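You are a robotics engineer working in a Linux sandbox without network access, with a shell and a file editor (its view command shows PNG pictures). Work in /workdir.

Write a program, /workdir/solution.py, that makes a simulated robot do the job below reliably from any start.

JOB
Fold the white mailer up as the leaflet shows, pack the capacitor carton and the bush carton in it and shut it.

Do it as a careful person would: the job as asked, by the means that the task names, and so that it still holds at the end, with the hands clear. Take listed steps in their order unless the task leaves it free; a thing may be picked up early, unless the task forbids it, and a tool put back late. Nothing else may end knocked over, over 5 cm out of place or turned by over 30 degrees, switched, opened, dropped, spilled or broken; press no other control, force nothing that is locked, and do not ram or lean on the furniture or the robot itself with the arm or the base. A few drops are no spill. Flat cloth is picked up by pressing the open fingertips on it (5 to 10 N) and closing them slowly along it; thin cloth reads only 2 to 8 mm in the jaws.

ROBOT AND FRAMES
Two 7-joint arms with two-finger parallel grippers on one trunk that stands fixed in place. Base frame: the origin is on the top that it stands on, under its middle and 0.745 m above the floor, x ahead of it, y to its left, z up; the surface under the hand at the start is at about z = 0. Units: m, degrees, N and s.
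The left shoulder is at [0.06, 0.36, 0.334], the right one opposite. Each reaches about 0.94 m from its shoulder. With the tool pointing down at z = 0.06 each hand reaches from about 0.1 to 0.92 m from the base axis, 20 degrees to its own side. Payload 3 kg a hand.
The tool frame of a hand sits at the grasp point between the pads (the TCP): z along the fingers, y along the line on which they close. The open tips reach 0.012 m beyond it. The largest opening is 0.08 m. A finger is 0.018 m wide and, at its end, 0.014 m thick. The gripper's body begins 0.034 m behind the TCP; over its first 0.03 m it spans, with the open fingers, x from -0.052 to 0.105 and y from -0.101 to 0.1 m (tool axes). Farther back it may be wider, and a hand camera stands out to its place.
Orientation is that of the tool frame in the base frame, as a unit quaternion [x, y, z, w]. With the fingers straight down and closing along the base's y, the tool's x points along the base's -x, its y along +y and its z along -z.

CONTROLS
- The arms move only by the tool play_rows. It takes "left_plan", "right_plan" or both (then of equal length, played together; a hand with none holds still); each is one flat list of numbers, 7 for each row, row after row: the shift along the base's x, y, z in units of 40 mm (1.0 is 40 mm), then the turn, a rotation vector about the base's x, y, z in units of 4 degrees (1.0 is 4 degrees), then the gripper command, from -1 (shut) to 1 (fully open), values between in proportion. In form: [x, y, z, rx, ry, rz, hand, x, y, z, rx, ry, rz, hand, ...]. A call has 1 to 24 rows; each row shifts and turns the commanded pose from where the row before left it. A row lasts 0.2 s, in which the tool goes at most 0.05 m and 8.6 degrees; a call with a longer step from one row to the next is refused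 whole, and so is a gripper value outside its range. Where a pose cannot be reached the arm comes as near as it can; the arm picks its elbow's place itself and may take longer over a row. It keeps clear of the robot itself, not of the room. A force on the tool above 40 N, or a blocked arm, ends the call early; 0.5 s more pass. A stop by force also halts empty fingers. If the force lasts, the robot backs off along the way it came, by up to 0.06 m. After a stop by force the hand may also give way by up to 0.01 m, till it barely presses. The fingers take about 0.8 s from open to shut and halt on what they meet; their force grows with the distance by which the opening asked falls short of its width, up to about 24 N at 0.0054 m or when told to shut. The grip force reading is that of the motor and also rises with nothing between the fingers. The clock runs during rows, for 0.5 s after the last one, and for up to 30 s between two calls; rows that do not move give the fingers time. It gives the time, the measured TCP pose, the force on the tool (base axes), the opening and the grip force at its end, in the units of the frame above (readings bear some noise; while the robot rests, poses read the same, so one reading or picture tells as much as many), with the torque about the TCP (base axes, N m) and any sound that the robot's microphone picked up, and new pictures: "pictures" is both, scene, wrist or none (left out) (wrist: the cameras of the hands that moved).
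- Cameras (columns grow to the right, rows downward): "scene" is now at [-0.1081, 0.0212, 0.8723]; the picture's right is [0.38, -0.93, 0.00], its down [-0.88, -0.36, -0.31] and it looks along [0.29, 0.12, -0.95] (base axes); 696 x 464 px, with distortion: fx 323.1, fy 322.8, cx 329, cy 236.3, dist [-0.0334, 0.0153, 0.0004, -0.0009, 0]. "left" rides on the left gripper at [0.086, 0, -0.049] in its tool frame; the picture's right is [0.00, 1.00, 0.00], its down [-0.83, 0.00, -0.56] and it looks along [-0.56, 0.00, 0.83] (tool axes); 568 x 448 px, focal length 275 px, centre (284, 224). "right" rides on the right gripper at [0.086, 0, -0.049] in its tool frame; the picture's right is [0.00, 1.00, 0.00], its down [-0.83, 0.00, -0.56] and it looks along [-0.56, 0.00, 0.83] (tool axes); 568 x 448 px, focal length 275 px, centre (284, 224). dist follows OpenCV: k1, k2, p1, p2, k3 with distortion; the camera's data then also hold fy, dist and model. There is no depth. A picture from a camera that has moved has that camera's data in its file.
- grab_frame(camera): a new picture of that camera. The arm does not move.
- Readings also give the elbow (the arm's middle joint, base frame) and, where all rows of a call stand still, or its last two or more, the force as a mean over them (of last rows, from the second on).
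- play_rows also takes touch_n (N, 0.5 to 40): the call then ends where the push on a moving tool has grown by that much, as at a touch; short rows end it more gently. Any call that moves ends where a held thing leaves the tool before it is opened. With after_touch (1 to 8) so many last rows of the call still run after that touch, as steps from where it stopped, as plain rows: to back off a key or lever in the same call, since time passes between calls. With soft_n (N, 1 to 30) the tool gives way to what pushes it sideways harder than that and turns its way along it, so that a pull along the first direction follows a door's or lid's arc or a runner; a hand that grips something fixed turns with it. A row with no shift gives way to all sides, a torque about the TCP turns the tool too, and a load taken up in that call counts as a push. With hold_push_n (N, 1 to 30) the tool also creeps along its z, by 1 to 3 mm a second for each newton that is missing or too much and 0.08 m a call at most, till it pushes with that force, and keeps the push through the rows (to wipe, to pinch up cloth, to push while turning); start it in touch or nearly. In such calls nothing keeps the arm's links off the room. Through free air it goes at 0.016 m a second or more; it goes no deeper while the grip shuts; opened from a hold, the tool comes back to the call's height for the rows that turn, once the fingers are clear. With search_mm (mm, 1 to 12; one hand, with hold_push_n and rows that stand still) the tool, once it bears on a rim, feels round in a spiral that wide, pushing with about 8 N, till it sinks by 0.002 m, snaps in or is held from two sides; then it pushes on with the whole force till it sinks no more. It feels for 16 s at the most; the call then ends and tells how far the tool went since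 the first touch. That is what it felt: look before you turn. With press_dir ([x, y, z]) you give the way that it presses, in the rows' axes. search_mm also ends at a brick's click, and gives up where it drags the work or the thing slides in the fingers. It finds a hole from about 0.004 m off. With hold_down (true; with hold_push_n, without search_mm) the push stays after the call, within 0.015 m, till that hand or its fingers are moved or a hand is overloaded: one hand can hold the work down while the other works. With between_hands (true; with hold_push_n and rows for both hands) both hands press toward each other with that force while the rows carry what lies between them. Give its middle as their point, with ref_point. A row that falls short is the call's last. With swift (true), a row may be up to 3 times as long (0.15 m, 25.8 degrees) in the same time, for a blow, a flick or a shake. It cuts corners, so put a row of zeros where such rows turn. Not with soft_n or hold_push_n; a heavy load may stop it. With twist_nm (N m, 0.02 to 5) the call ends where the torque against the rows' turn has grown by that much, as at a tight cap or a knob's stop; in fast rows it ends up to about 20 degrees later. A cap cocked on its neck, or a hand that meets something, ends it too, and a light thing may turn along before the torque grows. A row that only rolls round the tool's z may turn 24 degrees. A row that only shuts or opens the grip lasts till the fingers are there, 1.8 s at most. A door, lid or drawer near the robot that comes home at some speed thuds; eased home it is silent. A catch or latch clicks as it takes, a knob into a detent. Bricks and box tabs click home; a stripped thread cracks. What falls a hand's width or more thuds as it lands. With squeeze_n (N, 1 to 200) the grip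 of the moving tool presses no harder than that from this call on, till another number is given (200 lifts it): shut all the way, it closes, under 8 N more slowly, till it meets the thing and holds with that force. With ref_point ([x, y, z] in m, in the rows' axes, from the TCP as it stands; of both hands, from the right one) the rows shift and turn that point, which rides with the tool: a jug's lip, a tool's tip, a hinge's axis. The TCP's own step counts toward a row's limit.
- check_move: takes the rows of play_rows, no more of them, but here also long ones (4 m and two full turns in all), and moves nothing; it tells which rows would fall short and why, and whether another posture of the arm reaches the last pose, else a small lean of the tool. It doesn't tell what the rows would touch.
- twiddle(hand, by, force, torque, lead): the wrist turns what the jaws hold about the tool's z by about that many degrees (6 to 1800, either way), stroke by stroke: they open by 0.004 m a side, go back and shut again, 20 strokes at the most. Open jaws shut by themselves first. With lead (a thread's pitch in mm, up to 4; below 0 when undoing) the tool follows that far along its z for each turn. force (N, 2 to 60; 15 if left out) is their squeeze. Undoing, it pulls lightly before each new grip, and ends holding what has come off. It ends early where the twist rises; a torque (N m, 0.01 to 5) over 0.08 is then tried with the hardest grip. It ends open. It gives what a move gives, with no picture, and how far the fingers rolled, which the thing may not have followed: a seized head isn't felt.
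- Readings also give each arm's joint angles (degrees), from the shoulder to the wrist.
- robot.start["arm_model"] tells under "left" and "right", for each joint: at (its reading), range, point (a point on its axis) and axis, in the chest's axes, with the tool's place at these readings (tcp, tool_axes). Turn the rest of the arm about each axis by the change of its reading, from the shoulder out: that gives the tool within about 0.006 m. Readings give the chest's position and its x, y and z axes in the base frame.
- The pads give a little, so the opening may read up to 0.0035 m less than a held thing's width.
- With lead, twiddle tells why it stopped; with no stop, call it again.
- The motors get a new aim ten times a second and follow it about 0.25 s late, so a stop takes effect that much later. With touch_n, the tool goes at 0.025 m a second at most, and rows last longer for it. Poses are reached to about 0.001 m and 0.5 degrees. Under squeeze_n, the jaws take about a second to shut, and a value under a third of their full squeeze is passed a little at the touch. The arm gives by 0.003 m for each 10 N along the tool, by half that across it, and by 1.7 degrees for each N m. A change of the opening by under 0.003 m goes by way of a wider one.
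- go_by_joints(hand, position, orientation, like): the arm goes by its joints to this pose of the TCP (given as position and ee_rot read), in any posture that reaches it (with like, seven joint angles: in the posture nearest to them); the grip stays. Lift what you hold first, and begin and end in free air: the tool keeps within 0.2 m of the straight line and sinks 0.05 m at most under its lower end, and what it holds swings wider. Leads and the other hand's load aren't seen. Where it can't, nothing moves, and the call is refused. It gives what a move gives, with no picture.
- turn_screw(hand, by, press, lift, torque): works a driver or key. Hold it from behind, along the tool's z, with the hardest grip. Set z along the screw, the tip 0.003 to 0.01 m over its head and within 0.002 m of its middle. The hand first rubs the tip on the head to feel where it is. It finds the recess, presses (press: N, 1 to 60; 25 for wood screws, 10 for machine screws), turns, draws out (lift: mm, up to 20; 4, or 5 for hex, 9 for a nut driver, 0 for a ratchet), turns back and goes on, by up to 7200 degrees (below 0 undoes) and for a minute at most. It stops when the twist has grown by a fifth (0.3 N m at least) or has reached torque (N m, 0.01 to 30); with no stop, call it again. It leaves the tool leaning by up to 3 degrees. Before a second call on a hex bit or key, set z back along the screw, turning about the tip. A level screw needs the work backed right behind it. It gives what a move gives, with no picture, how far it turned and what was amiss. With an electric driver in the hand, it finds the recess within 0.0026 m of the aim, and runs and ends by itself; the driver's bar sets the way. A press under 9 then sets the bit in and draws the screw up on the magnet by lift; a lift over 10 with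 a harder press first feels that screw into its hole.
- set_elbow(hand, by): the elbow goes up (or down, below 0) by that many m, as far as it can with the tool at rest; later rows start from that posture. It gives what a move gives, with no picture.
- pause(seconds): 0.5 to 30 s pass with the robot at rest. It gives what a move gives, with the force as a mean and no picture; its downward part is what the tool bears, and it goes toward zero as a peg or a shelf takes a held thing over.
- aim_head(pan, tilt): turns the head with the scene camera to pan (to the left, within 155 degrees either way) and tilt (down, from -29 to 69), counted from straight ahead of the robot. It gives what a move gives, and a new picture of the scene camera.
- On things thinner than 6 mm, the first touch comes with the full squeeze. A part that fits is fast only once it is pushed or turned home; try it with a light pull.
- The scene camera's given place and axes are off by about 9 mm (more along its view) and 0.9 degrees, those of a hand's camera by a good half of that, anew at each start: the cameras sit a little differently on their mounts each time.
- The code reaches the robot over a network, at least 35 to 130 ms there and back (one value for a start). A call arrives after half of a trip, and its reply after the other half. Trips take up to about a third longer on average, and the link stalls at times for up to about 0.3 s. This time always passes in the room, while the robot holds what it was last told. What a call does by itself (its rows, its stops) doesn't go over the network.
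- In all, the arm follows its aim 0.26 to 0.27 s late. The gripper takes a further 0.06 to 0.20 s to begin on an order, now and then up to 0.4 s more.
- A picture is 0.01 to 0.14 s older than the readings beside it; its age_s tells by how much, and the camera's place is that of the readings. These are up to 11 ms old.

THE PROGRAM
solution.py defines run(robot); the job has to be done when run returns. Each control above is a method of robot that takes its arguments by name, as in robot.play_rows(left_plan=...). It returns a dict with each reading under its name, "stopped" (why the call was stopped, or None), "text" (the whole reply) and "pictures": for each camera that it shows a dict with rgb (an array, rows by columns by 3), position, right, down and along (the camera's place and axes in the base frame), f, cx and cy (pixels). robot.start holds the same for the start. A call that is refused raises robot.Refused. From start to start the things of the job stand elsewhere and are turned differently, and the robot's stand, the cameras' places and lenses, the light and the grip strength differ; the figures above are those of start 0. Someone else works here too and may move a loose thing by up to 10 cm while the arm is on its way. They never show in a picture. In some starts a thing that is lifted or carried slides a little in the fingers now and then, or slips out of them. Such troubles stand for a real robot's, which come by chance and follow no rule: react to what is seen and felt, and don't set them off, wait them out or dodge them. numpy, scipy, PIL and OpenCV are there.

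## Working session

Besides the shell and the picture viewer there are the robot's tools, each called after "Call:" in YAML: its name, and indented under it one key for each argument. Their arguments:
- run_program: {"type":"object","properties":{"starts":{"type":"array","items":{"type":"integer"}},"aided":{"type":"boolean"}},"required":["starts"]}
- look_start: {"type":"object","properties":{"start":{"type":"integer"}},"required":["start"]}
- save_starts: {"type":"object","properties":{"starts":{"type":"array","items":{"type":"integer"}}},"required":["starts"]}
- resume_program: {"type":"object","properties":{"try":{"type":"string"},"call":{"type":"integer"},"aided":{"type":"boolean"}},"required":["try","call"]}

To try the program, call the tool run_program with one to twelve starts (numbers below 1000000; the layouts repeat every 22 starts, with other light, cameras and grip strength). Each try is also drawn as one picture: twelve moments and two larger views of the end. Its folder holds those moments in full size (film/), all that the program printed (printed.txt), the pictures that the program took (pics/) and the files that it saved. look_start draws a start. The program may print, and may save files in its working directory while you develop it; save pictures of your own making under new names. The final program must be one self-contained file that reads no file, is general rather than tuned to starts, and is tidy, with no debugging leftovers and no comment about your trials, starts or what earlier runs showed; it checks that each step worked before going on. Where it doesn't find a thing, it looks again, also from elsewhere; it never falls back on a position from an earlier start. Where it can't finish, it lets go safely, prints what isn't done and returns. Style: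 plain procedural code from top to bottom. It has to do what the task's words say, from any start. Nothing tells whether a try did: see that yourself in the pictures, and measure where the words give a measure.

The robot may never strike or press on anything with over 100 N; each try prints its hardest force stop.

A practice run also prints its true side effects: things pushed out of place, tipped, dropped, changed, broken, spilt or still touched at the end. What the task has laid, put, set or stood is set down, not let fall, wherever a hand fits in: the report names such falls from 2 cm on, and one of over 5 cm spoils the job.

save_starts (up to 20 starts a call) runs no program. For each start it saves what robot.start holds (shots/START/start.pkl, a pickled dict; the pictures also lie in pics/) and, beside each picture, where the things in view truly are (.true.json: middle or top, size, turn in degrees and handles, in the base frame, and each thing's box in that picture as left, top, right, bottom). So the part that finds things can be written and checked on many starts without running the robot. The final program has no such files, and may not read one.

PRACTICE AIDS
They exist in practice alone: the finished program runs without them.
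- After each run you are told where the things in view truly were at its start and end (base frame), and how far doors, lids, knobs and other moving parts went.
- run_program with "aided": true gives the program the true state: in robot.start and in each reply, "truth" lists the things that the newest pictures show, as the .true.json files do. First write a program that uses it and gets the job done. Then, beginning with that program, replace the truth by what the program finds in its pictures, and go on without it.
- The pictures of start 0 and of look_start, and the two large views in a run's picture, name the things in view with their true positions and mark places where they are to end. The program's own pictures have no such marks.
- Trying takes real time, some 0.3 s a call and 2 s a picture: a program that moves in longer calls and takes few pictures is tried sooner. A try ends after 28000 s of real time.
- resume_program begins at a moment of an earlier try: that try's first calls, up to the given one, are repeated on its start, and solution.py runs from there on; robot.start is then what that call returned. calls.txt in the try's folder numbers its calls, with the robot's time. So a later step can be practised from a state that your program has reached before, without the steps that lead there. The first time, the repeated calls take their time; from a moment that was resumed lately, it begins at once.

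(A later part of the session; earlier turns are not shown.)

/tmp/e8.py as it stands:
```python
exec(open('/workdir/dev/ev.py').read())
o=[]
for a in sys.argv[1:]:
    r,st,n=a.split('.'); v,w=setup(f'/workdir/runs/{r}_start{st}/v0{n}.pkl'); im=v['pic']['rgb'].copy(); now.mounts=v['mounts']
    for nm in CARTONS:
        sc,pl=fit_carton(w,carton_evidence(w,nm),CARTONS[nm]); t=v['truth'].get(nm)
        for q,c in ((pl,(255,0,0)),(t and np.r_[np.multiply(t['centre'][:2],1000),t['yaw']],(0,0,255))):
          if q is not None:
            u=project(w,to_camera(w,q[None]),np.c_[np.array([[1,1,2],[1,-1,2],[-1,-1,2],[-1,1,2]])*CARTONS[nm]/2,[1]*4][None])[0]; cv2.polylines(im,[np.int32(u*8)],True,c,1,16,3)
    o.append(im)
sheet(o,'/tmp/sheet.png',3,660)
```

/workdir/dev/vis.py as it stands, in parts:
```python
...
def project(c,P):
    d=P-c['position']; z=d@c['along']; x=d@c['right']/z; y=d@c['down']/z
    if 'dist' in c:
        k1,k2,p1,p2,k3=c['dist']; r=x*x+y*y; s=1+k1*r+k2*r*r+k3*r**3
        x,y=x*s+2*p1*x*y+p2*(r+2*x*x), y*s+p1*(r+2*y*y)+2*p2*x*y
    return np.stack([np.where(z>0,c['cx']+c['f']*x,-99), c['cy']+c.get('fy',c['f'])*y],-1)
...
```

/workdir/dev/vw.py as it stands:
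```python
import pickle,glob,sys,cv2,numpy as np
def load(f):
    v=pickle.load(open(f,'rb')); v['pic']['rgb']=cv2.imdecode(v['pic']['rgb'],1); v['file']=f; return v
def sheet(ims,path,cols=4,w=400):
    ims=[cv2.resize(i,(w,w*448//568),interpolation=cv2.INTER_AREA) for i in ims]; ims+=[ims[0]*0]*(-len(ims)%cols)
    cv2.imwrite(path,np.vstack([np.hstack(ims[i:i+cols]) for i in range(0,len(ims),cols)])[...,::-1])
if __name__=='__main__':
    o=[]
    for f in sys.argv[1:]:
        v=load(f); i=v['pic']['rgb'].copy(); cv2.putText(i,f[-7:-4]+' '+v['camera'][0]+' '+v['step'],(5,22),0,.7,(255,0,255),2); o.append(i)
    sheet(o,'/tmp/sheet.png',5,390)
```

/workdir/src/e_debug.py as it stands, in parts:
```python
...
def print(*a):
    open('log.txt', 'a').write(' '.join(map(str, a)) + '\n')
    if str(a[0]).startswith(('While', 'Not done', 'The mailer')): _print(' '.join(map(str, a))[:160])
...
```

Call:
run_program:
  starts: [0,4,19,6,2,12,20,7]
  aided: true

```text
start 0: the program ran to its end; ended at 101 s after 252 calls; force stops 0; side effects: none; picture: runs/124_start0/film.png
truly, at the start (base frame, m): white mailer middle [0.19, -0.055, 0.002], turned 111.0 degrees; capacitor carton middle [0.035, 0.228, 0.009], turned -47.0 degrees; white mailer inside top [0.187, -0.057, 0.003], turned 111.0 degrees; bush carton middle [0.17, 0.215, 0.009], turned -129.0 degrees; mailer leaflet middle [0.495, -0.199, 0.133], turned -80.0 degrees; yellow t-shirt middle [0.311, 0.308, 0.032], its own corners (two of the hem, then the upper outer ends) [[0.29, 0.365, 0.001], [0.337, 0.315, 0.001], [0.301, 0.202, 0.004], [0.275, 0.28, 0.001]], the middle of its top edge [0.278, 0.293, 0.059], 18% lying open; switch base leaflet middle [0.579, 0.662, 0.468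], turned -90.0 degrees; green shorts middle [0.601, 0.264, 0.031], its own corners (two of the hem, then the upper outer ends) [[0.638, 0.233, 0.001], [0.675, 0.33, 0.002], [0.484, 0.33, 0.002], [0.559, 0.211, 0.002]], the middle of its top edge [0.5, 0.178, 0.001], 22% lying open; white mailer left front ear middle [0.304, -0.127, 0.002], turned to -0.0 degrees (shut 90.0, open 0.0); white mailer front wall middle [0.267, -0.026, 0.002], turned to 0.0 degrees (shut 90.0, open 0.0); white mailer right front ear middle [0.227, 0.075, 0.002], turned to -0.0 degrees (shut 90.0, open 0.0); white mailer left outer wall middle [0.233, -0.165, 0.002], turned to -0.0 degrees (shut 90.0, open 0.0); white mailer left wall top middle [0.245, -0.196, 0.002], turned to 0.0 degrees (shut 90.0, open 0.0); white mailer left inner wall middle [0.256, -0.226, 0.002], turned to 0.0 degrees (shut 90.0, open 0.0)
truly, at the end (base frame, m): white mailer middle [0.19, -0.055, 0.002], turned 111.0 degrees; capacitor carton middle [0.035, 0.228, 0.009], turned -47.0 degrees; white mailer inside top [0.187, -0.057, 0.003], turned 111.0 degrees; bush carton middle [0.185, 0.187, 0.009], turned -86.0 degrees; mailer leaflet middle [0.495, -0.199, 0.133], turned -80.0 degrees; white mailer left front ear middle [0.304, -0.127, 0.002], turned to -0.0 degrees (shut 90.0, open 0.0); white mailer left wall top middle [0.245, -0.196, 0.002], turned to 0.0 degrees (shut 90.0, open 0.0); white mailer left outer wall middle [0.233, -0.165, 0.002], turned to -0.0 degrees (shut 90.0, open 0.0); white mailer left inner wall middle [0.256, -0.226, 0.002], turned to 0.0 degrees (shut 90.0, open 0.0); white mailer front wall middle [0.267, -0.026, 0.002], turned to 0.0 degrees (shut 90.0, open 0.0); white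 mailer left back ear middle [0.154, -0.185, 0.002], turned to 0.0 degrees (shut 90.0, open 0.0); white mailer back wall middle [0.114, -0.085, 0.002], turned to -0.0 degrees (shut 90.0, open 0.0); yellow t-shirt middle [0.311, 0.308, 0.032], its own corners (two of the hem, then the upper outer ends) [[0.29, 0.365, 0.001], [0.337, 0.315, 0.001], [0.301, 0.202, 0.004], [0.275, 0.28, 0.001]], the middle of its top edge [0.278, 0.293, 0.059], 18% lying open; white mailer right front ear middle [0.227, 0.075, 0.002], turned to -0.0 degrees (shut 90.0, open 0.0); white mailer left lid wing middle [0.074, -0.205, 0.002], turned to 0.0 degrees (shut 90.0, open 0.0); green shorts middle [0.601, 0.264, 0.031], its own corners (two of the hem, then the upper outer ends) [[0.638, 0.233, 0.001], [0.675, 0.33, 0.002], [0.484, 0.33, 0.002], [0.559, 0.211, 0.002]], the middle of its top edge [0.5, 0.178, 0.001], 22% lying open
truly, parts that move: white mailer left front ear turns from 90 (shut) to 0 (open) degrees: -0 at the start, -0 to -0 on the way, -0 at the end; white mailer front wall turns from 90 (shut) to 0 (open) degrees: 0 at the start, 0 to 0 on the way, 0 at the end; white mailer right front ear turns from 90 (shut) to 0 (open) degrees: -0 at the start, -0 to -0 on the way, -0 at the end; white mailer left outer wall turns from 90 (shut) to 0 (open) degrees: -0 at the start, -0 to -0 on the way, -0 at the end; white mailer left wall top turns from 90 (shut) to 0 (open) degrees: 0 at the start, 0 to 0 on the way, 0 at the end; white mailer left inner wall turns from 90 (shut) to 0 (open) degrees: 0 at the start, 0 to 0 on the way, 0 at the end; white mailer left back ear turns from 90 (shut) to 0 (open) degrees: 0 at the start, 0 to 0 on the way, 0 at the end; white mailer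 right inner wall turns from 90 (shut) to 0 (open) degrees: 0 at the start, 0 to 0 on the way, 0 at the end
While clearing the table: the capacitor carton has been moved
While clearing the table: the capacitor carton is no longer there
While clearing the table: the capacitor carton has been moved
Not done: clearing the table, measuring the left camera, placing the blank, measuring the right camera, raising the front wall, creasing the back wall, raising

start 4: the program ran to its end; ended at 683 s after 546 calls; force stops 2, the hardest at 49 N; side effects: spares mailer front is still touched; spares mailer back is still touched; picture: runs/124_start4/film.png
truly, at the start (base frame, m): white mailer middle [0.132, -0.086, 0.002], turned -89.0 degrees; capacitor carton middle [0.167, 0.244, 0.009], turned -69.0 degrees; white mailer inside top [0.136, -0.086, 0.003], turned -89.0 degrees; bush carton middle [0.21, 0.151, 0.009], turned -71.0 degrees; mailer leaflet middle [0.519, -0.132, 0.133], turned -108.0 degrees; yellow t-shirt middle [0.311, 0.308, 0.032], its own corners (two of the hem, then the upper outer ends) [[0.29, 0.365, 0.001], [0.337, 0.315, 0.001], [0.301, 0.202, 0.004], [0.275, 0.28, 0.001]], the middle of its top edge [0.278, 0.293, 0.059], 18% lying open; green shorts middle [0.601, 0.264, 0.031], its own corners (two of the hem, then the upper outer ends) [[0.638, 0.233, 0.001], [0.675, 0.33, 0.002], [0.484, 0.33, 0.002], [0.559, 0.211, 0.002]], the middle of its top edge [0.5, 0.178, 0.001], 22% lying open; white mailer tuck flap middle [0.371, -0.081, 0.002], turned to -0.0 degrees (shut 90.0, open 0.0); white mailer lid middle [0.294, -0.083, 0.002], turned to -0.0 degrees (shut 90.0, open 0.0); white mailer right lid wing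 middle [0.297, -0.181, 0.002], turned to 0.0 degrees (shut 90.0, open 0.0); white mailer left lid wing middle [0.292, 0.016, 0.002], turned to 0.0 degrees (shut 90.0, open 0.0); white mailer back wall middle [0.214, -0.084, 0.002], turned to -0.0 degrees (shut 90.0, open 0.0); white mailer right back ear middle [0.215, -0.192, 0.002], turned to 0.0 degrees (shut 90.0, open 0.0)
truly, at the end (base frame, m): white mailer middle [0.1, -0.025, 0.01], turned 83.0 degrees; capacitor carton middle [0.115, 0.194, 0.009], turned -35.0 degrees; white mailer inside top [0.096, -0.025, 0.012], turned 83.0 degrees; bush carton middle [0.236, 0.175, 0.009], turned -48.0 degrees; white mailer front wall middle [0.167, -0.033, 0.026], turned to 67.2 degrees (shut 90.0, open 0.0); white mailer right front ear middle [0.158, 0.058, 0.037], turned to 79.4 degrees (shut 90.0, open 0.0); white mailer right inner wall middle [0.122, 0.076, 0.07], turned to 72.2 degrees (shut 90.0, open 0.0); white mailer right outer wall middle [0.116, 0.082, 0.031], turned to 46.4 degrees (shut 90.0, open 0.0); white mailer right wall top middle [0.123, 0.102, 0.056], turned to 37.9 degrees (shut 90.0, open 0.0); white mailer back wall middle [0.049, -0.019, 0.048], turned to 82.7 degrees (shut 90.0, open 0.0); white mailer lid middle [0.053, -0.019, 0.128], turned to 0.8 degrees (shut 90.0, open 0.0); white mailer right lid wing middle [0.065, 0.078, 0.129], turned to -0.6 degrees (shut 90.0, open 0.0); white mailer left front ear middle [0.153, -0.14, 0.025], turned to -0.0 degrees (shut 90.0, open 0.0); white mailer left outer wall middle [0.086, -0.142, 0.011], turned to 1.5 degrees (shut 90.0, open 0.0); white mailer tuck flap middle [0.057, -0.02, 0.205], turned to -0.0 degrees (shut 90.0, open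 0.0); white mailer left back ear middle [0.037, -0.126, 0.047], turned to 0.3 degrees (shut 90.0, open 0.0)
truly, parts that move: white mailer tuck flap turns from 90 (shut) to 0 (open) degrees: -0 at the start, -0 to -0 on the way, -0 at the end; white mailer lid turns from 90 (shut) to 0 (open) degrees: -0 at the start, -1.5 to 9.1 on the way, 0.8 at the end; white mailer right lid wing turns from 90 (shut) to 0 (open) degrees: 0 at the start, -2.8 to 7.2 on the way, -0.6 at the end; white mailer left lid wing turns from 90 (shut) to 0 (open) degrees: 0 at the start, 0 to 0.3 on the way, 0.2 at the end; white mailer back wall turns from 90 (shut) to 0 (open) degrees: -0 at the start, -0.4 to 131.3 on the way, 82.7 at the end; white mailer right back ear turns from 90 (shut) to 0 (open) degrees: 0 at the start, 0 to 146 on the way, 79 at the end; white mailer right inner wall turns from 90 (shut) to 0 (open) degrees: 0 at the start, 0 to 134.9 on the way, 72.2 at the end; white mailer right wall top turns from 90 (shut) to 0 (open) degrees: 0 at the start, -2.1 to 72.3 on the way, 37.9 at the end
While placing the blank: the fingertips missed the slots
While placing the blank: the fingertips missed the slots
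While rolling the left wall in: stopped in row 3 (right hand): the force on the tool passed its limit at 49 N (the readings are from after the stop); the comman
While rolling the left wall in: the left hand did not get hold of the card
While rolling the left wall in: the left hand did not get hold of the card

start 19: the program ran to its end; ended at 115 s after 99 calls; force stops 0; side effects: none; picture: runs/124_start19/film.png
truly, at the start (base frame, m): white mailer middle [0.183, -0.098, 0.002], turned 132.0 degrees; capacitor carton middle [0.038, 0.157, 0.009], turned -174.0 degrees; white mailer inside top [0.18, -0.101, 0.003], turned 132.0 degrees; bush carton middle [0.143, 0.163, 0.009], turned 113.0 degrees; green shorts middle [0.601, 0.265, 0.031], its own corners (two of the hem, then the upper outer ends) [[0.638, 0.234, 0.001], [0.675, 0.331, 0.002], [0.484, 0.33, 0.002], [0.559, 0.211, 0.002]], the middle of its top edge [0.5, 0.178, 0.001], 22% lying open; mailer leaflet middle [0.501, -0.194, 0.133], turned -78.0 degrees; yellow t-shirt middle [0.311, 0.308, 0.032], its own corners (two of the hem, then the upper outer ends) [[0.29, 0.365, 0.001], [0.337, 0.315, 0.001], [0.301, 0.202, 0.004], [0.275, 0.28, 0.001]], the middle of its top edge [0.278, 0.293, 0.059], 18% lying open; white mailer left front ear middle [0.315, -0.125, 0.002], turned to -0.0 degrees (shut 90.0, open 0.0); white mailer left inner wall middle [0.305, -0.235, 0.002], turned to 0.0 degrees (shut 90.0, open 0.0); white mailer left wall top middle [0.284, -0.211, 0.002], turned to 0.0 degrees (shut 90.0, open 0.0); white mailer left outer wall middle [0.262, -0.186, 0.002], turned to -0.0 degrees (shut 90.0, open 0.0); switch base leaflet middle [0.578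, 0.662, 0.468], turned -90.0 degrees; white mailer front wall middle [0.244, -0.044, 0.002], turned to 0.0 degrees (shut 90.0, open 0.0)
truly, at the end (base frame, m): white mailer middle [0.183, -0.098, 0.002], turned 132.0 degrees; capacitor carton middle [0.044, 0.156, 0.009], turned -178.0 degrees; white mailer inside top [0.18, -0.101, 0.003], turned 132.0 degrees; bush carton middle [0.185, 0.189, 0.009], turned 136.0 degrees; mailer leaflet middle [0.501, -0.194, 0.133], turned -78.0 degrees; white mailer left front ear middle [0.315, -0.125, 0.002], turned to -0.0 degrees (shut 90.0, open 0.0); white mailer left wall top middle [0.284, -0.211, 0.002], turned to 0.0 degrees (shut 90.0, open 0.0); white mailer left outer wall middle [0.262, -0.186, 0.002], turned to -0.0 degrees (shut 90.0, open 0.0); white mailer left inner wall middle [0.305, -0.235, 0.002], turned to 0.0 degrees (shut 90.0, open 0.0); white mailer front wall middle [0.244, -0.044, 0.002], turned to 0.0 degrees (shut 90.0, open 0.0); white mailer left back ear middle [0.195, -0.232, 0.002], turned to 0.0 degrees (shut 90.0, open 0.0); white mailer back wall middle [0.122, -0.153, 0.002], turned to -0.0 degrees (shut 90.0, open 0.0); yellow t-shirt middle [0.311, 0.308, 0.032], its own corners (two of the hem, then the upper outer ends) [[0.29, 0.365, 0.001], [0.337, 0.315, 0.001], [0.301, 0.202, 0.004], [0.275, 0.28, 0.001]], the middle of its top edge [0.278, 0.293, 0.059], 18% lying open; white mailer left lid wing middle [0.127, -0.28, 0.002], turned to 0.0 degrees (shut 90.0, open 0.0); white mailer right front ear middle [0.171, 0.036, 0.002], turned to -0.0 degrees (shut 90.0, open 0.0); white mailer right outer wall middle [0.104, -0.01, 0.002], turned to -0.0 degrees (shut 90.0, open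 0.0)
truly, parts that move: white mailer left front ear turns from 90 (shut) to 0 (open) degrees: -0 at the start, -0 to -0 on the way, -0 at the end; white mailer left inner wall turns from 90 (shut) to 0 (open) degrees: 0 at the start, 0 to 0 on the way, 0 at the end; white mailer left wall top turns from 90 (shut) to 0 (open) degrees: 0 at the start, 0 to 0 on the way, 0 at the end; white mailer left outer wall turns from 90 (shut) to 0 (open) degrees: -0 at the start, -0 to -0 on the way, -0 at the end; white mailer front wall turns from 90 (shut) to 0 (open) degrees: 0 at the start, 0 to 0 on the way, 0 at the end; white mailer left back ear turns from 90 (shut) to 0 (open) degrees: 0 at the start, 0 to 0 on the way, 0 at the end; white mailer right front ear turns from 90 (shut) to 0 (open) degrees: -0 at the start, -0 to -0 on the way, -0 at the end; white mailer right outer wall turns from 90 (shut) to 0 (open) degrees: -0 at the start, -0 to -0 on the way, -0 at the end
While clearing the table: out of reach
While drawing back the right hand: out of reach
While drawing back the right hand: out of reach
While clearing the table: the capacitor carton is no longer there
While clearing the table: out of reach
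Not done: clearing the table, measuring the left camera, placing the blank, measuring the right camera, raising the front wall, creasing the back wall, raising

start 6: the program ran to its end; ended at 70 s after 88 calls; force stops 0; side effects: none; picture: runs/124_start6/film.png
truly, at the start (base frame, m): white mailer middle [0.195, -0.129, 0.002], turned 145.0 degrees; capacitor carton middle [0.13, 0.21, 0.009], turned 10.0 degrees; white mailer inside top [0.193, -0.133, 0.003], turned 145.0 degrees; bush carton middle [0.024, 0.174, 0.009], turned 154.0 degrees; mailer leaflet middle [0.501, -0.177, 0.133], turned -89.0 degrees; green shorts middle [0.601, 0.265, 0.031], its own corners (two of the hem, then the upper outer ends) [[0.638, 0.234, 0.001], [0.675, 0.331, 0.002], [0.484, 0.33, 0.002], [0.559, 0.211, 0.002]], the middle of its top edge [0.5, 0.178, 0.001], 22% lying open; white mailer left inner wall middle [0.346, -0.233, 0.002], turned to 0.0 degrees (shut 90.0, open 0.0); white mailer left wall top middle [0.319, -0.215, 0.002], turned to 0.0 degrees (shut 90.0, open 0.0); white mailer left front ear middle [0.33, -0.124, 0.002], turned to -0.0 degrees (shut 90.0, open 0.0); white mailer left outer wall middle [0.292, -0.196, 0.002], turned to -0.0 degrees (shut 90.0, open 0.0); white mailer left back ear middle [0.238, -0.257, 0.002], turned to 0.0 degrees (shut 90.0, open 0.0); yellow t-shirt middle [0.311, 0.308, 0.032], its own corners (two of the hem, then the upper outer ends) [[0.29, 0.365, 0.001], [0.337, 0.315, 0.001], [0.301, 0.202, 0.004], [0.275, 0.28, 0.001]], the middle of its top edge [0.278, 0.293, 0.059], 18% lying open; white mailer front wall middle [0.241, -0.062, 0.002], turned to 0.0 degrees (shut 90.0,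 open 0.0); white mailer left lid wing middle [0.184, -0.319, 0.002], turned to 0.0 degrees (shut 90.0, open 0.0); white mailer back wall middle [0.148, -0.197, 0.002], turned to -0.0 degrees (shut 90.0, open 0.0)
truly, at the end (base frame, m): white mailer middle [0.195, -0.129, 0.002], turned 145.0 degrees; capacitor carton middle [0.13, 0.21, 0.009], turned 10.0 degrees; white mailer inside top [0.193, -0.133, 0.003], turned 145.0 degrees; bush carton middle [0.024, 0.174, 0.009], turned 154.0 degrees; mailer leaflet middle [0.501, -0.177, 0.133], turned -89.0 degrees; white mailer left front ear middle [0.33, -0.124, 0.002], turned to -0.0 degrees (shut 90.0, open 0.0); white mailer left outer wall middle [0.292, -0.196, 0.002], turned to -0.0 degrees (shut 90.0, open 0.0); white mailer left wall top middle [0.319, -0.215, 0.002], turned to 0.0 degrees (shut 90.0, open 0.0); white mailer left inner wall middle [0.346, -0.233, 0.002], turned to 0.0 degrees (shut 90.0, open 0.0); white mailer front wall middle [0.241, -0.062, 0.002], turned to 0.0 degrees (shut 90.0, open 0.0); white mailer left back ear middle [0.238, -0.257, 0.002], turned to 0.0 degrees (shut 90.0, open 0.0); white mailer back wall middle [0.148, -0.197, 0.002], turned to -0.0 degrees (shut 90.0, open 0.0); white mailer left lid wing middle [0.184, -0.319, 0.002], turned to 0.0 degrees (shut 90.0, open 0.0); white mailer right front ear middle [0.152, -0.002, 0.002], turned to -0.0 degrees (shut 90.0, open 0.0); yellow t-shirt middle [0.311, 0.308, 0.032], its own corners (two of the hem, then the upper outer ends) [[0.29, 0.365, 0.001], [0.337, 0.315, 0.001], [0.301, 0.202, 0.004], [0.275, 0.28, 0.001]], the middle of its top edge [0.278, 0.293, 0.059], 18% lying open; white mailer right outer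 wall middle [0.098, -0.062, 0.002], turned to -0.0 degrees (shut 90.0, open 0.0)
truly, parts that move: white mailer left inner wall turns from 90 (shut) to 0 (open) degrees: 0 at the start, 0 to 0 on the way, 0 at the end; white mailer left wall top turns from 90 (shut) to 0 (open) degrees: 0 at the start, 0 to 0 on the way, 0 at the end; white mailer left front ear turns from 90 (shut) to 0 (open) degrees: -0 at the start, -0 to -0 on the way, -0 at the end; white mailer left outer wall turns from 90 (shut) to 0 (open) degrees: -0 at the start, -0 to -0 on the way, -0 at the end; white mailer left back ear turns from 90 (shut) to 0 (open) degrees: 0 at the start, 0 to 0 on the way, 0 at the end; white mailer front wall turns from 90 (shut) to 0 (open) degrees: 0 at the start, 0 to 0 on the way, 0 at the end; white mailer left lid wing turns from 90 (shut) to 0 (open) degrees: 0 at the start, 0 to 0 on the way, 0 at the end; white mailer back wall turns from 90 (shut) to 0 (open) degrees: -0 at the start, -0 to -0 on the way, -0 at the end
While clearing the table: the capacitor carton cannot be seen from close by
While clearing the table: the capacitor carton cannot be seen from close by
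While clearing the table: the capacitor carton cannot be seen from close by
Not done: clearing the table, measuring the left camera, placing the blank, measuring the right camera, raising the front wall, creasing the back wall, raising

start 2: the program ran to its end; ended at 689 s after 425 calls; force stops 1, the hardest at 40 N; side effects: none; picture: runs/124_start2/film.png
truly, at the start (base frame, m): white mailer middle [0.25, -0.258, 0.002], turned 125.0 degrees; capacitor carton middle [0.358, -0.537, 0.009], turned 131.0 degrees; white mailer inside top [0.247, -0.26, 0.003], turned 125.0 degrees; bush carton middle [0.259, -0.539, 0.009], turned -61.0 degrees; yellow t-shirt middle [0.039, -0.658, 0.032], its own corners (two of the hem, then the upper outer ends) [[0.06, -0.715, 0.001], [0.013, -0.665, 0.001], [0.049, -0.552, 0.004], [0.075, -0.63, 0.001]], the middle of its top edge [0.072, -0.643, 0.059], 18% lying open; switch base leaflet middle [-0.229, -1.012, 0.468], turned 90.0 degrees; white mailer front wall middle [0.317, -0.211, 0.002], turned to 0.0 degrees (shut 90.0, open 0.0); green shorts middle [-0.251, -0.614, 0.031], its own corners (two of the hem, then the upper outer ends) [[-0.288, -0.583, 0.001], [-0.325, -0.68, 0.002], [-0.134, -0.68, 0.002], [-0.209, -0.561, 0.002]], the middle of its top edge [-0.15, -0.528, 0.001], 22% lying open; white mailer right front ear middle [0.255, -0.123, 0.002], turned to -0.0 degrees (shut 90.0, open 0.0); white mailer left lid wing middle [0.172, -0.431, 0.002], turned to 0.0 degrees (shut 90.0, open 0.0); white mailer left front ear middle [0.378, -0.301, 0.002], turned to -0.0 degrees (shut 90.0, open 0.0)
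truly, at the end (base frame, m): white mailer middle [0.201, 0.043, 0.002], turned 107.0 degrees; capacitor carton middle [0.358, -0.537, 0.009], turned 131.0 degrees; white mailer inside top [0.197, 0.041, 0.003], turned 107.0 degrees; bush carton middle [0.259, -0.539, 0.009], turned -61.0 degrees; white mailer tuck flap middle [0.128, 0.021, 0.187], turned to 0.0 degrees (shut 90.0, open 0.0); white mailer left wall top middle [0.238, -0.079, 0.05], turned to 38.8 degrees (shut 90.0, open 0.0); white mailer left inner wall middle [0.23, -0.053, 0.064], turned to 69.7 degrees (shut 90.0, open 0.0); white mailer left lid wing middle [0.166, -0.071, 0.111], turned to -1.3 degrees (shut 90.0, open 0.0); white mailer left front ear middle [0.257, -0.032, 0.031], turned to 82.4 degrees (shut 90.0, open 0.0); white mailer left outer wall middle [0.232, -0.06, 0.024], turned to 49.5 degrees (shut 90.0, open 0.0); white mailer right lid wing middle [0.109, 0.118, 0.111], turned to -0.4 degrees (shut 90.0, open 0.0); white mailer left back ear middle [0.195, -0.052, 0.032], turned to 80.8 degrees (shut 90.0, open 0.0); white mailer lid middle [0.138, 0.024, 0.111], turned to -1.0 degrees (shut 90.0, open 0.0); white mailer right wall top middle [0.176, 0.124, 0.061], turned to 88.3 degrees (shut 90.0, open 0.0); white mailer front wall middle [0.253, 0.059, 0.031], turned to 85.5 degrees (shut 90.0, open 0.0); white mailer right front ear middle [0.206, 0.133, 0.031], turned to 89.4 degrees (shut 90.0, open 0.0)
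truly, parts that move: white mailer front wall turns from 90 (shut) to 0 (open) degrees: 0 at the start, 0 to 126.2 on the way, 85.5 at the end; white mailer right front ear turns from 90 (shut) to 0 (open) degrees: -0 at the start, -1.6 to 155.8 on the way, 89.4 at the end; white mailer left lid wing turns from 90 (shut) to 0 (open) degrees: 0 at the start, -8 to 0 on the way, -1.3 at the end; white mailer left front ear turns from 90 (shut) to 0 (open) degrees: -0 at the start, -1.6 to 157.8 on the way, 82.4 at the end; white mailer left inner wall turns from 90 (shut) to 0 (open) degrees: 0 at the start, 0 to 133.3 on the way, 69.7 at the end; white mailer left back ear turns from 90 (shut) to 0 (open) degrees: 0 at the start, 0 to 155.7 on the way, 80.8 at the end; white mailer left wall top turns from 90 (shut) to 0 (open) degrees: 0 at the start, -2.1 to 75 on the way, 38.8 at the end; white mailer left outer wall turns from 90 (shut) to 0 (open) degrees: -0 at the start, -0 to 90.5 on the way, 49.5 at the end
While rolling the right wall in: stopped in row 1 (right hand): the force on the tool passed its limit at 40 N (the readings are from after the stop); the comma
While rolling the right wall in: out of reach
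While rolling the right wall in: out of reach
Not done: rolling the right wall in, packing the capacitor carton, packing the bush carton, folding the right wing, folding the left wing, folding the tuck flap

start 12: the program ran to its end; ended at 1031 s after 667 calls; force stops 0; side effects: none; picture: runs/124_start12/film.png
truly, at the start (base frame, m): white mailer middle [0.208, -0.271, 0.002], turned 65.0 degrees; capacitor carton middle [0.236, -0.744, 0.009], turned -161.0 degrees; white mailer inside top [0.204, -0.27, 0.003], turned 65.0 degrees; bush carton middle [0.184, -0.593, 0.009], turned -166.0 degrees; yellow t-shirt middle [-0.011, -0.708, 0.032], its own corners (two of the hem, then the upper outer ends) [[0.01, -0.765, 0.001], [-0.037, -0.715, 0.001], [-0.001, -0.602, 0.004], [0.025, -0.68, 0.001]], the middle of its top edge [0.022, -0.693, 0.059], 18% lying open; white mailer right front ear middle [0.326, -0.207, 0.002], turned to -0.0 degrees (shut 90.0, open 0.0); white mailer right inner wall middle [0.285, -0.105, 0.002], turned to 0.0 degrees (shut 90.0, open 0.0); white mailer right wall top middle [0.271, -0.134, 0.002], turned to 0.0 degrees (shut 90.0, open 0.0); white mailer left inner wall middle [0.131, -0.438, 0.002], turned to 0.0 degrees (shut 90.0, open 0.0); white mailer right outer wall middle [0.257, -0.164, 0.002], turned to -0.0 degrees (shut 90.0, open 0.0)
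truly, at the end (base frame, m): white mailer middle [0.141, -0.013, 0.002], turned 51.0 degrees; capacitor carton middle [0.126, -0.046, 0.012], turned -40.0 degrees; white mailer inside top [0.138, -0.01, 0.003], turned 51.0 degrees; bush carton middle [0.168, 0.002, 0.012], turned -40.0 degrees; white mailer tuck flap middle [0.119, 0.005, 0.176], turned to 55.1 degrees (shut 90.0, open 0.0); white mailer right lid wing middle [0.163, 0.064, 0.111], turned to 99.0 degrees (shut 90.0, open 0.0); white mailer front wall middle [0.184, -0.048, 0.031], turned to 83.5 degrees (shut 90.0, open 0.0); white mailer lid middle [0.1, 0.02, 0.111], turned to 4.9 degrees (shut 90.0, open 0.0); white mailer right wall top middle [0.195, 0.053, 0.061], turned to 87.9 degrees (shut 90.0, open 0.0); white mailer right front ear middle [0.22, 0.032, 0.032], turned to 89.4 degrees (shut 90.0, open 0.0); white mailer left front ear middle [0.112, -0.1, 0.032], turned to 89.4 degrees (shut 90.0, open 0.0); white mailer left lid wing middle [0.07, -0.05, 0.111], turned to 98.9 degrees (shut 90.0, open 0.0); white mailer left wall top middle [0.087, -0.079, 0.061], turned to 79.3 degrees (shut 90.0, open 0.0); white mailer right inner wall middle [0.192, 0.05, 0.032], turned to 91.4 degrees (shut 90.0, open 0.0); white mailer right outer wall middle [0.197, 0.056, 0.031], turned to 89.5 degrees (shut 90.0, open 0.0); white mailer left inner wall middle [0.089, -0.076, 0.033], turned to 99.9 degrees (shut 90.0, open 0.0)
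truly, parts that move: white mailer right front ear turns from 90 (shut) to 0 (open) degrees: -0 at the start, -0 to 158.6 on the way, 89.4 at the end; white mailer right inner wall turns from 90 (shut) to 0 (open) degrees: 0 at the start, 0 to 134.1 on the way, 91.4 at the end; white mailer right wall top turns from 90 (shut) to 0 (open) degrees: 0 at the start, -2.3 to 90.4 on the way, 87.9 at the end; white mailer left inner wall turns from 90 (shut) to 0 (open) degrees: 0 at the start, 0 to 132.2 on the way, 99.9 at the end; white mailer right outer wall turns from 90 (shut) to 0 (open) degrees: -0 at the start, -0.1 to 90.5 on the way, 89.5 at the end; white mailer left wall top turns from 90 (shut) to 0 (open) degrees: 0 at the start, -0.6 to 81.4 on the way, 79.3 at the end; white mailer left front ear turns from 90 (shut) to 0 (open) degrees: -0 at the start, -0 to 158.8 on the way, 89.4 at the end; white mailer left outer wall turns from 90 (shut) to 0 (open) degrees: -0 at the start, -0 to 90.5 on the way, 89.6 at the end
While shutting the lid: the right hand did not get hold of the card
While shutting the lid: stopped in row 5 (right hand): the force on the tool changed by as much as was asked; the commanded pose now lies on the row's line, as 
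While shutting the lid: stopped in row 5 (right hand): the force on the tool changed by as much as was asked; the commanded pose now lies on the row's line, as 
Not done: shutting the lid

start 20: the program ran to its end; ended at 1015 s after 622 calls; force stops 0; side effects: none; picture: runs/124_start20/film.png
truly, at the start (base frame, m): white mailer middle [0.292, -0.315, 0.002], turned 105.0 degrees; capacitor carton middle [0.239, -0.62, 0.009], turned -25.0 degrees; white mailer inside top [0.288, -0.316, 0.003], turned 105.0 degrees; bush carton middle [0.384, -0.581, 0.009], turned -111.0 degrees; yellow t-shirt middle [0.089, -0.708, 0.032], its own corners (two of the hem, then the upper outer ends) [[0.11, -0.765, 0.001], [0.063, -0.715, 0.001], [0.099, -0.602, 0.004], [0.124, -0.68, 0.001]], the middle of its top edge [0.122, -0.693, 0.059], 18% lying open; green shorts middle [-0.201, -0.665, 0.031], its own corners (two of the hem, then the upper outer ends) [[-0.238, -0.633, 0.001], [-0.275, -0.73, 0.002], [-0.084, -0.73, 0.002], [-0.159, -0.611, 0.002]], the middle of its top edge [-0.1, -0.578, 0.001], 22% lying open; white mailer right front ear middle [0.343, -0.19, 0.002], turned to -0.0 degrees (shut 90.0, open 0.0); white mailer front wall middle [0.371, -0.295, 0.002], turned to 0.0 degrees (shut 90.0, open 0.0); white mailer left lid wing middle [0.159, -0.451, 0.002], turned to 0.0 degrees (shut 90.0, open 0.0); switch base leaflet middle [-0.179, -1.062, 0.468], turned 90.0 degrees; white mailer left front ear middle [0.397, -0.399, 0.002], turned to -0.0 degrees (shut 90.0, open 0.0); white mailer left back ear middle [0.241, -0.44, 0.002], turned to 0.0 degrees (shut 90.0, open 0.0); white mailer right outer wall middle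 [0.262, -0.201, 0.002], turned to -0.0 degrees (shut 90.0, open 0.0); white mailer right wall top middle [0.254, -0.169, 0.002], turned to 0.0 degrees (shut 90.0, open 0.0)
truly, at the end (base frame, m): white mailer middle [0.118, 0.004, 0.002], turned 97.0 degrees; capacitor carton middle [0.131, -0.029, 0.012], turned -173.0 degrees; white mailer inside top [0.114, 0.003, 0.003], turned 97.0 degrees; bush carton middle [0.124, 0.033, 0.012], turned 7.0 degrees; white mailer left wall top middle [0.127, -0.081, 0.061], turned to 79.3 degrees (shut 90.0, open 0.0); white mailer left front ear middle [0.16, -0.077, 0.032], turned to 89.4 degrees (shut 90.0, open 0.0); white mailer left lid wing middle [0.123, -0.07, 0.039], turned to 98.7 degrees (shut 90.0, open 0.0); white mailer tuck flap middle [0.166, 0.009, 0.034], turned to 86.6 degrees (shut 90.0, open 0.0); white mailer left inner wall middle [0.127, -0.077, 0.033], turned to 99.9 degrees (shut 90.0, open 0.0); white mailer front wall middle [0.173, 0.01, 0.031], turned to 83.9 degrees (shut 90.0, open 0.0); white mailer left outer wall middle [0.128, -0.084, 0.031], turned to 89.6 degrees (shut 90.0, open 0.0); white mailer lid middle [0.114, 0.003, 0.06], turned to 92.1 degrees (shut 90.0, open 0.0); white mailer back wall middle [0.064, -0.002, 0.031], turned to 88.2 degrees (shut 90.0, open 0.0); white mailer right wall top middle [0.108, 0.088, 0.061], turned to 78.9 degrees (shut 90.0, open 0.0); white mailer right front ear middle [0.14, 0.092, 0.032], turned to 89.4 degrees (shut 90.0, open 0.0); white mailer right lid wing middle [0.106, 0.077, 0.039], turned to 98.8 degrees (shut 90.0, open 0.0)
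truly, parts that move: white mailer right front ear turns from 90 (shut) to 0 (open) degrees: -0 at the start, -0 to 154.5 on the way, 89.4 at the end; white mailer front wall turns from 90 (shut) to 0 (open) degrees: 0 at the start, 0 to 123.2 on the way, 83.9 at the end; white mailer left lid wing turns from 90 (shut) to 0 (open) degrees: 0 at the start, -8.9 to 172 on the way, 98.7 at the end; white mailer left front ear turns from 90 (shut) to 0 (open) degrees: -0 at the start, -0 to 156.2 on the way, 89.4 at the end; white mailer left back ear turns from 90 (shut) to 0 (open) degrees: 0 at the start, 0 to 151.7 on the way, 89.4 at the end; white mailer right outer wall turns from 90 (shut) to 0 (open) degrees: -0 at the start, -0 to 90.5 on the way, 89.6 at the end; white mailer right wall top turns from 90 (shut) to 0 (open) degrees: 0 at the start, -1.9 to 85.4 on the way, 78.9 at the end; white mailer left inner wall turns from 90 (shut) to 0 (open) degrees: 0 at the start, 0 to 128.9 on the way, 99.9 at the end
The mailer is folded, packed and shut.

start 7: the program ran to its end; ended at 609 s after 379 calls; force stops 0; side effects: none; picture: runs/124_start7/film.png
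truly, at the start (base frame, m): white mailer middle [0.199, -0.273, 0.002], turned 80.0 degrees; capacitor carton middle [0.285, -0.654, 0.009], turned 165.0 degrees; white mailer inside top [0.195, -0.273, 0.003], turned 80.0 degrees; bush carton middle [0.132, -0.67, 0.009], turned 44.0 degrees; yellow t-shirt middle [-0.011, -0.708, 0.032], its own corners (two of the hem, then the upper outer ends) [[0.01, -0.765, 0.001], [-0.037, -0.715, 0.001], [-0.001, -0.602, 0.004], [0.025, -0.68, 0.001]], the middle of its top edge [0.022, -0.693, 0.059], 18% lying open; white mailer right front ear middle [0.297, -0.182, 0.002], turned to -0.0 degrees (shut 90.0, open 0.0); white mailer right inner wall middle [0.232, -0.093, 0.002], turned to 0.0 degrees (shut 90.0, open 0.0); white mailer right wall top middle [0.226, -0.125, 0.002], turned to 0.0 degrees (shut 90.0, open 0.0); white mailer right outer wall middle [0.22, -0.157, 0.002], turned to -0.0 degrees (shut 90.0, open 0.0)
truly, at the end (base frame, m): white mailer middle [0.23, -0.045, 0.002], turned 90.0 degrees; white mailer inside top [0.226, -0.045, 0.003], turned 90.0 degrees; white mailer right inner wall middle [0.231, 0.078, 0.076], turned to 64.1 degrees (shut 90.0, open 0.0); white mailer tuck flap middle [0.121, -0.044, 0.179], turned to -0.0 degrees (shut 90.0, open 0.0); white mailer right lid wing middle [0.144, 0.054, 0.107], turned to -0.5 degrees (shut 90.0, open 0.0); white mailer lid middle [0.144, -0.044, 0.106], turned to 0.2 degrees (shut 90.0, open 0.0); white mailer right wall top middle [0.231, 0.087, 0.047], turned to 1.5 degrees (shut 90.0, open 0.0); white mailer right front ear middle [0.269, 0.044, 0.035], turned to 81.2 degrees (shut 90.0, open 0.0); white mailer left front ear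 middle [0.29, -0.153, 0.029], turned to 0.5 degrees (shut 90.0, open 0.0); white mailer right back ear middle [0.19, 0.047, 0.035], turned to 73.1 degrees (shut 90.0, open 0.0); white mailer right outer wall middle [0.23, 0.064, 0.023], turned to 46.5 degrees (shut 90.0, open 0.0); white mailer left lid wing middle [0.144, -0.143, 0.107], turned to 0.0 degrees (shut 90.0, open 0.0); white mailer front wall middle [0.291, -0.045, 0.03], turned to 73.5 degrees (shut 90.0, open 0.0); white mailer back wall middle [0.169, -0.045, 0.03], turned to 72.2 degrees (shut 90.0, open 0.0); white mailer left outer wall middle [0.23, -0.163, 0.002], turned to 0.1 degrees (shut 90.0, open 0.0); white mailer left wall top middle [0.23, -0.196, 0.002], turned to -0.3 degrees (shut 90.0, open 0.0)
truly, parts that move: white mailer right front ear turns from 90 (shut) to 0 (open) degrees: -0 at the start, -0 to 158.7 on the way, 81.2 at the end; white mailer right inner wall turns from 90 (shut) to 0 (open) degrees: 0 at the start, 0 to 122.2 on the way, 64.1 at the end; white mailer right wall top turns from 90 (shut) to 0 (open) degrees: 0 at the start, -1.8 to 11.9 on the way, 1.5 at the end; white mailer right outer wall turns from 90 (shut) to 0 (open) degrees: -0 at the start, -0 to 87.2 on the way, 46.5 at the end; white mailer left inner wall turns from 90 (shut) to 0 (open) degrees: 0 at the start, 0 to 0.7 on the way, 0.4 at the end; white mailer left wall top turns from 90 (shut) to 0 (open) degrees: 0 at the start, -0.7 to 0 on the way, -0.3 at the end; white mailer left front ear turns from 90 (shut) to 0 (open) degrees: -0 at the start, -0 to 1.3 on the way, 0.5 at the end; white mailer left outer wall turns from 90 (shut) to 0 (open) degrees: -0 at the start, -0 to 2.5 on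 the way, 0.1 at the end
While rolling the left wall in: stopped in row 5 (left hand): the force on the tool changed by as much as was asked; the commanded pose now lies on the row's li
While rolling the left wall in: stopped in row 11 (left hand): the force on the tool changed by as much as was asked; the commanded pose now lies on the row's l
While rolling the left wall in: stopped in row 11 (left hand): the force on the tool changed by as much as was asked; the commanded pose now lies on the row's l
Not done: rolling the left wall in, folding the right ears, raising the right wall, rolling the right wall in, packing the capacitor carton, packing the bush ca
```

```bash
cd /workdir && cat > lv.sh <<'E'
#!/bin/bash
# lv.sh RUN_START first last [width]
awk -v a=$2 -v b=$3 '/^[0-9]+ [a-z]/{n=$1} n>=a&&n<=b' runs/$1/log.txt | sed -e 's/ J [-0-9,]* *$//' -e 's/\[ */[/g; s/  */ /g; s/\. / /g; s/\.\]/]/g; s/ t0$//' | cut -c1-${4:-130}
E
chmod +x lv.sh; for s in 0 19 6; do echo == $s; ./lv.sh 124_start$s 0 1 | grep -v "TROUBLE l" | tr '\n' '|' | cut -c1-1700; echo; done
```

```text
== 0
0 finding the things t 1.0 box [0 0 0]| v1s m0.79 e[-12.2 -7.3 0.8] p100| v4 capa 0.82 h18 [38 223 314] e [3 -5 1]| v7 bush 0.76 h17 [153 207 232] e [-17 -8 1]|1 clearing the table t 15.1 box [177.8 -62.3 21.8]| v8 bush 0.85 h17 [175 215 232] e [5 0 1]| v9 bush 0.80 h17 [173 216 230] e [3 1 -1]| gripped -40 0 r 100,260,8 F -0,-0,-0 w55 @190,-55,21| v10 bush 0.98 h17 [191 187 274] e [6 0 0]| v11 capa 0.79 h18 [35 228 314] e [0 0 1]| v12 capa 0.58 h18 [53 213 312] e [18 -15 -1]|While clearing the table: the capacitor carton has been moved| TROUBLE r -20,295,69 F 0,0,0 w64 @190,-55,21|1 clearing the table t 60.1 box [177.8 -62.3 21.8]| v13 bush 0.96 h17 [191 187 274] e [6 0 0]| v14 capa 0.79 h18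 [34 228 314] e [-1 0 1]| v15 capa 0.56 h18 [53 213 312] e [18 -15 -1]| v15 capa 0.31 h40 [71 184 106] e [36 -44 -27]| v15 capa 0.21 h62 [93 139 100] e [58 -89 -33]|While clearing the table: the capacitor carton is no longer there| TROUBLE r -18,293,70 F 0,1,0 w64 @190,-55,21|1 clearing the table t 80.3 box [177.8 -62.3 21.8]| v16 bush 0.97 h17 [191 187 274] e [6 0 0]| v17 capa 0.78 h18 [35 227 312] e [0 -1 -1]| v18 capa 0.57 h18 [53 213 312] e [18 -15 -1]|While clearing the table: the capacitor carton has been moved| TROUBLE r -19,294,69 F 0,1,-0 w64 @190,-55,21|Not done: clearing the table, measuring the left camera, placing the blank, measuring the right camera, raising the front wall, cr|

== 19
0 finding the things t 1.1 box [0 0 0]| v1s m0.71 e[-14.1 7.5 -0.9] p107| v4 capa 0.59 h18 [31 165 188] e [-7 8 2]| v7 bush 0.89 h17 [136 169 114] e [-7 6 1]|1 clearing the table t 16.2 box [168.9 -90.5 41.1]| v8 bush 0.85 h17 [146 159 112] e [3 -4 -1]| v9 bush 0.80 h17 [144 159 114] e [1 -4 1]| gripped -66 0 r 145,205,8 F 0,-0,0 w36 @183,-98,42| v10 bush 0.88 h17 [186 185 136] e [1 -4 0]| v11 capa 0.76 h18 [46 153 188] e [8 -4 2]| v12 capa 0.69 h18 [40 155 184] e [2 -2 -2]| gripped 4 0 r 65,270,7 F 0,0,0 w40 @183,-98,42| !! ["right hand out of reach, approached as far as the arm can: row 2 (row 2: the arm would meet the robot's body; short by 0.011| !! ["right hand out of reach, approached as far as the arm can: row 1 (row 1: the arm would meet the robot's body; short by 0.011|While clearing the table: out of reach| TROUBLE r 68,269,31 F -1,0,-1 w40 @183,-98,42| !! ["right hand out of reach, approached as far as the arm can: row 1 (row 1: the arm would meet the robot's body; short by 0.003|While drawing back the right hand: out of reach| !! ["right hand out of reach, approached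 as far as the arm can: row 1 (row 1: the arm would meet the robot's body; short by 0.014|While drawing back the right hand: out of reach|1 clearing the table t 64.8 box [168.9 -90.5 41.1]| v13 bush 0.87 h17 [187 184 136] e [2 -5 0]| v14 capa 0.74 h18 [49 154 184] e [7 -3 0]| v15 capa 0.38 h18 [52 167 328] e [10 10 -36]| v15 capa 0.16 h40 [45 162 6] e [3 5 2]| v15 capa 0.14 h62 [92 160 138] e [50 3 -46]|While clearing the table: the capacitor carton is no longer there| TROUBLE r 69,264,66 F 0,0,-0 w65 @183,-98,42|1 clearing the table t 83.0 box [168.9 -90.5 41.1]| v16 bush 0.87 h17 [186 185 136] e 

== 6
0 finding the things t 1.1 box [0 0 0]| v1s m0.61 e[-1 -0.5 0.3] p119| v4 capa 0.84 h18 [133 203 10] e [3 -7 0]| v7 bush 0.88 h17 [30 178 154] e [6 4 0]|1 clearing the table t 16.4 box [194 -129.5 55.3]| v8 capa 0.00 h18 None e None| v11 capa 0.61 h18 [138 215 8] e [8 5 -2]| v12 capa 0.00 h18 None e None| v15 capa 0.60 h18 [138 215 8] e [8 5 -2]| v16 capa 0.00 h18 None e None| v19 capa 0.60 h18 [138 215 8] e [8 5 -2]|While clearing the table: the capacitor carton cannot be seen from close by| TROUBLE r 258,171,150 F -0,-0,0 w80 @195,-129,55|1 clearing the table t 39.3 box [194 -129.5 55.3]| v20 capa 0.00 h18 None e None| v20 capa 0.00 h40 None e None| v20 capa 0.00 h62 None e None| v23 capa 0.60 h18 [138 215 8] e [8 5 -2]| v24 capa 0.00 h18 None e None| v24 capa 0.00 h40 None e None| v24 capa 0.00 h62 None e None| v27 capa 0.60 h18 [138 215 8] e [8 5 -2]| v28 capa 0.00 h18 None e None| v28 capa 0.00 h40 None e None| v28 capa 0.00 h62 None e None| v31 capa 0.60 h18 [138 215 8] e [8 5 -2]|While clearing the table: the capacitor carton cannot be seen from close by| TROUBLE r 258,172,150 F 1,0,-0 w80 @195,-129,55|1 clearing the table t 53.2 box [194 -129.5 55.3]| v32 capa 0.00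 h18 None e None| v32 capa 0.00 h40 None e None| v32 capa 0.00 h62 None e None| v35 capa 0.60 h18 [138 215 8] e [8 5 -2]| v36 capa 0.00 h18 None e None| v36 capa 0.00 h40 None e None| v36 capa 0.00 h62 None e None| v39 capa 0.60 h18 [138 215 8] e [8 5 -2]| v40 capa 0.00 h18 None e None| v40 capa 0.00 h40 None e None| v40 capa 0.00 h62 None e None| v43 capa 0.60 h18 [138 215 8] e [8 5 -2]|While clearing the table: the capacitor carton cannot be seen from close by| TROUBLE r 258,171,151 F 0,0,1 w80 @195,-1
```

```bash
cd /workdir && sed -i "s#'/tmp/sheet.png',3,660#'/tmp/sheet.png',3,540#" /tmp/e8.py && python3 /tmp/e8.py 124.0.12 124.19.12 124.19.15 124.6.08 124.6.11 124.6.10; python3 - <<'E'
import sys; sys.path.insert(0,'/workdir/dev')
from vw import *
import vis
v=load('/workdir/runs/124_start6/v008.pkl'); u=vis.project(v['pic'],np.array(v['truth']['capacitor carton']['centre'])).astype(int); print(u, v['pic']['rgb'][u[1],u[0]-40:u[0]+41:10].tolist())
E
```

```text
[309 246] [[64, 86, 38], [152, 189, 100], [166, 201, 124], [153, 189, 87], [149, 186, 76], [174, 246, 252], [139, 208, 232], [164, 240, 255], [82, 113, 103]]
```

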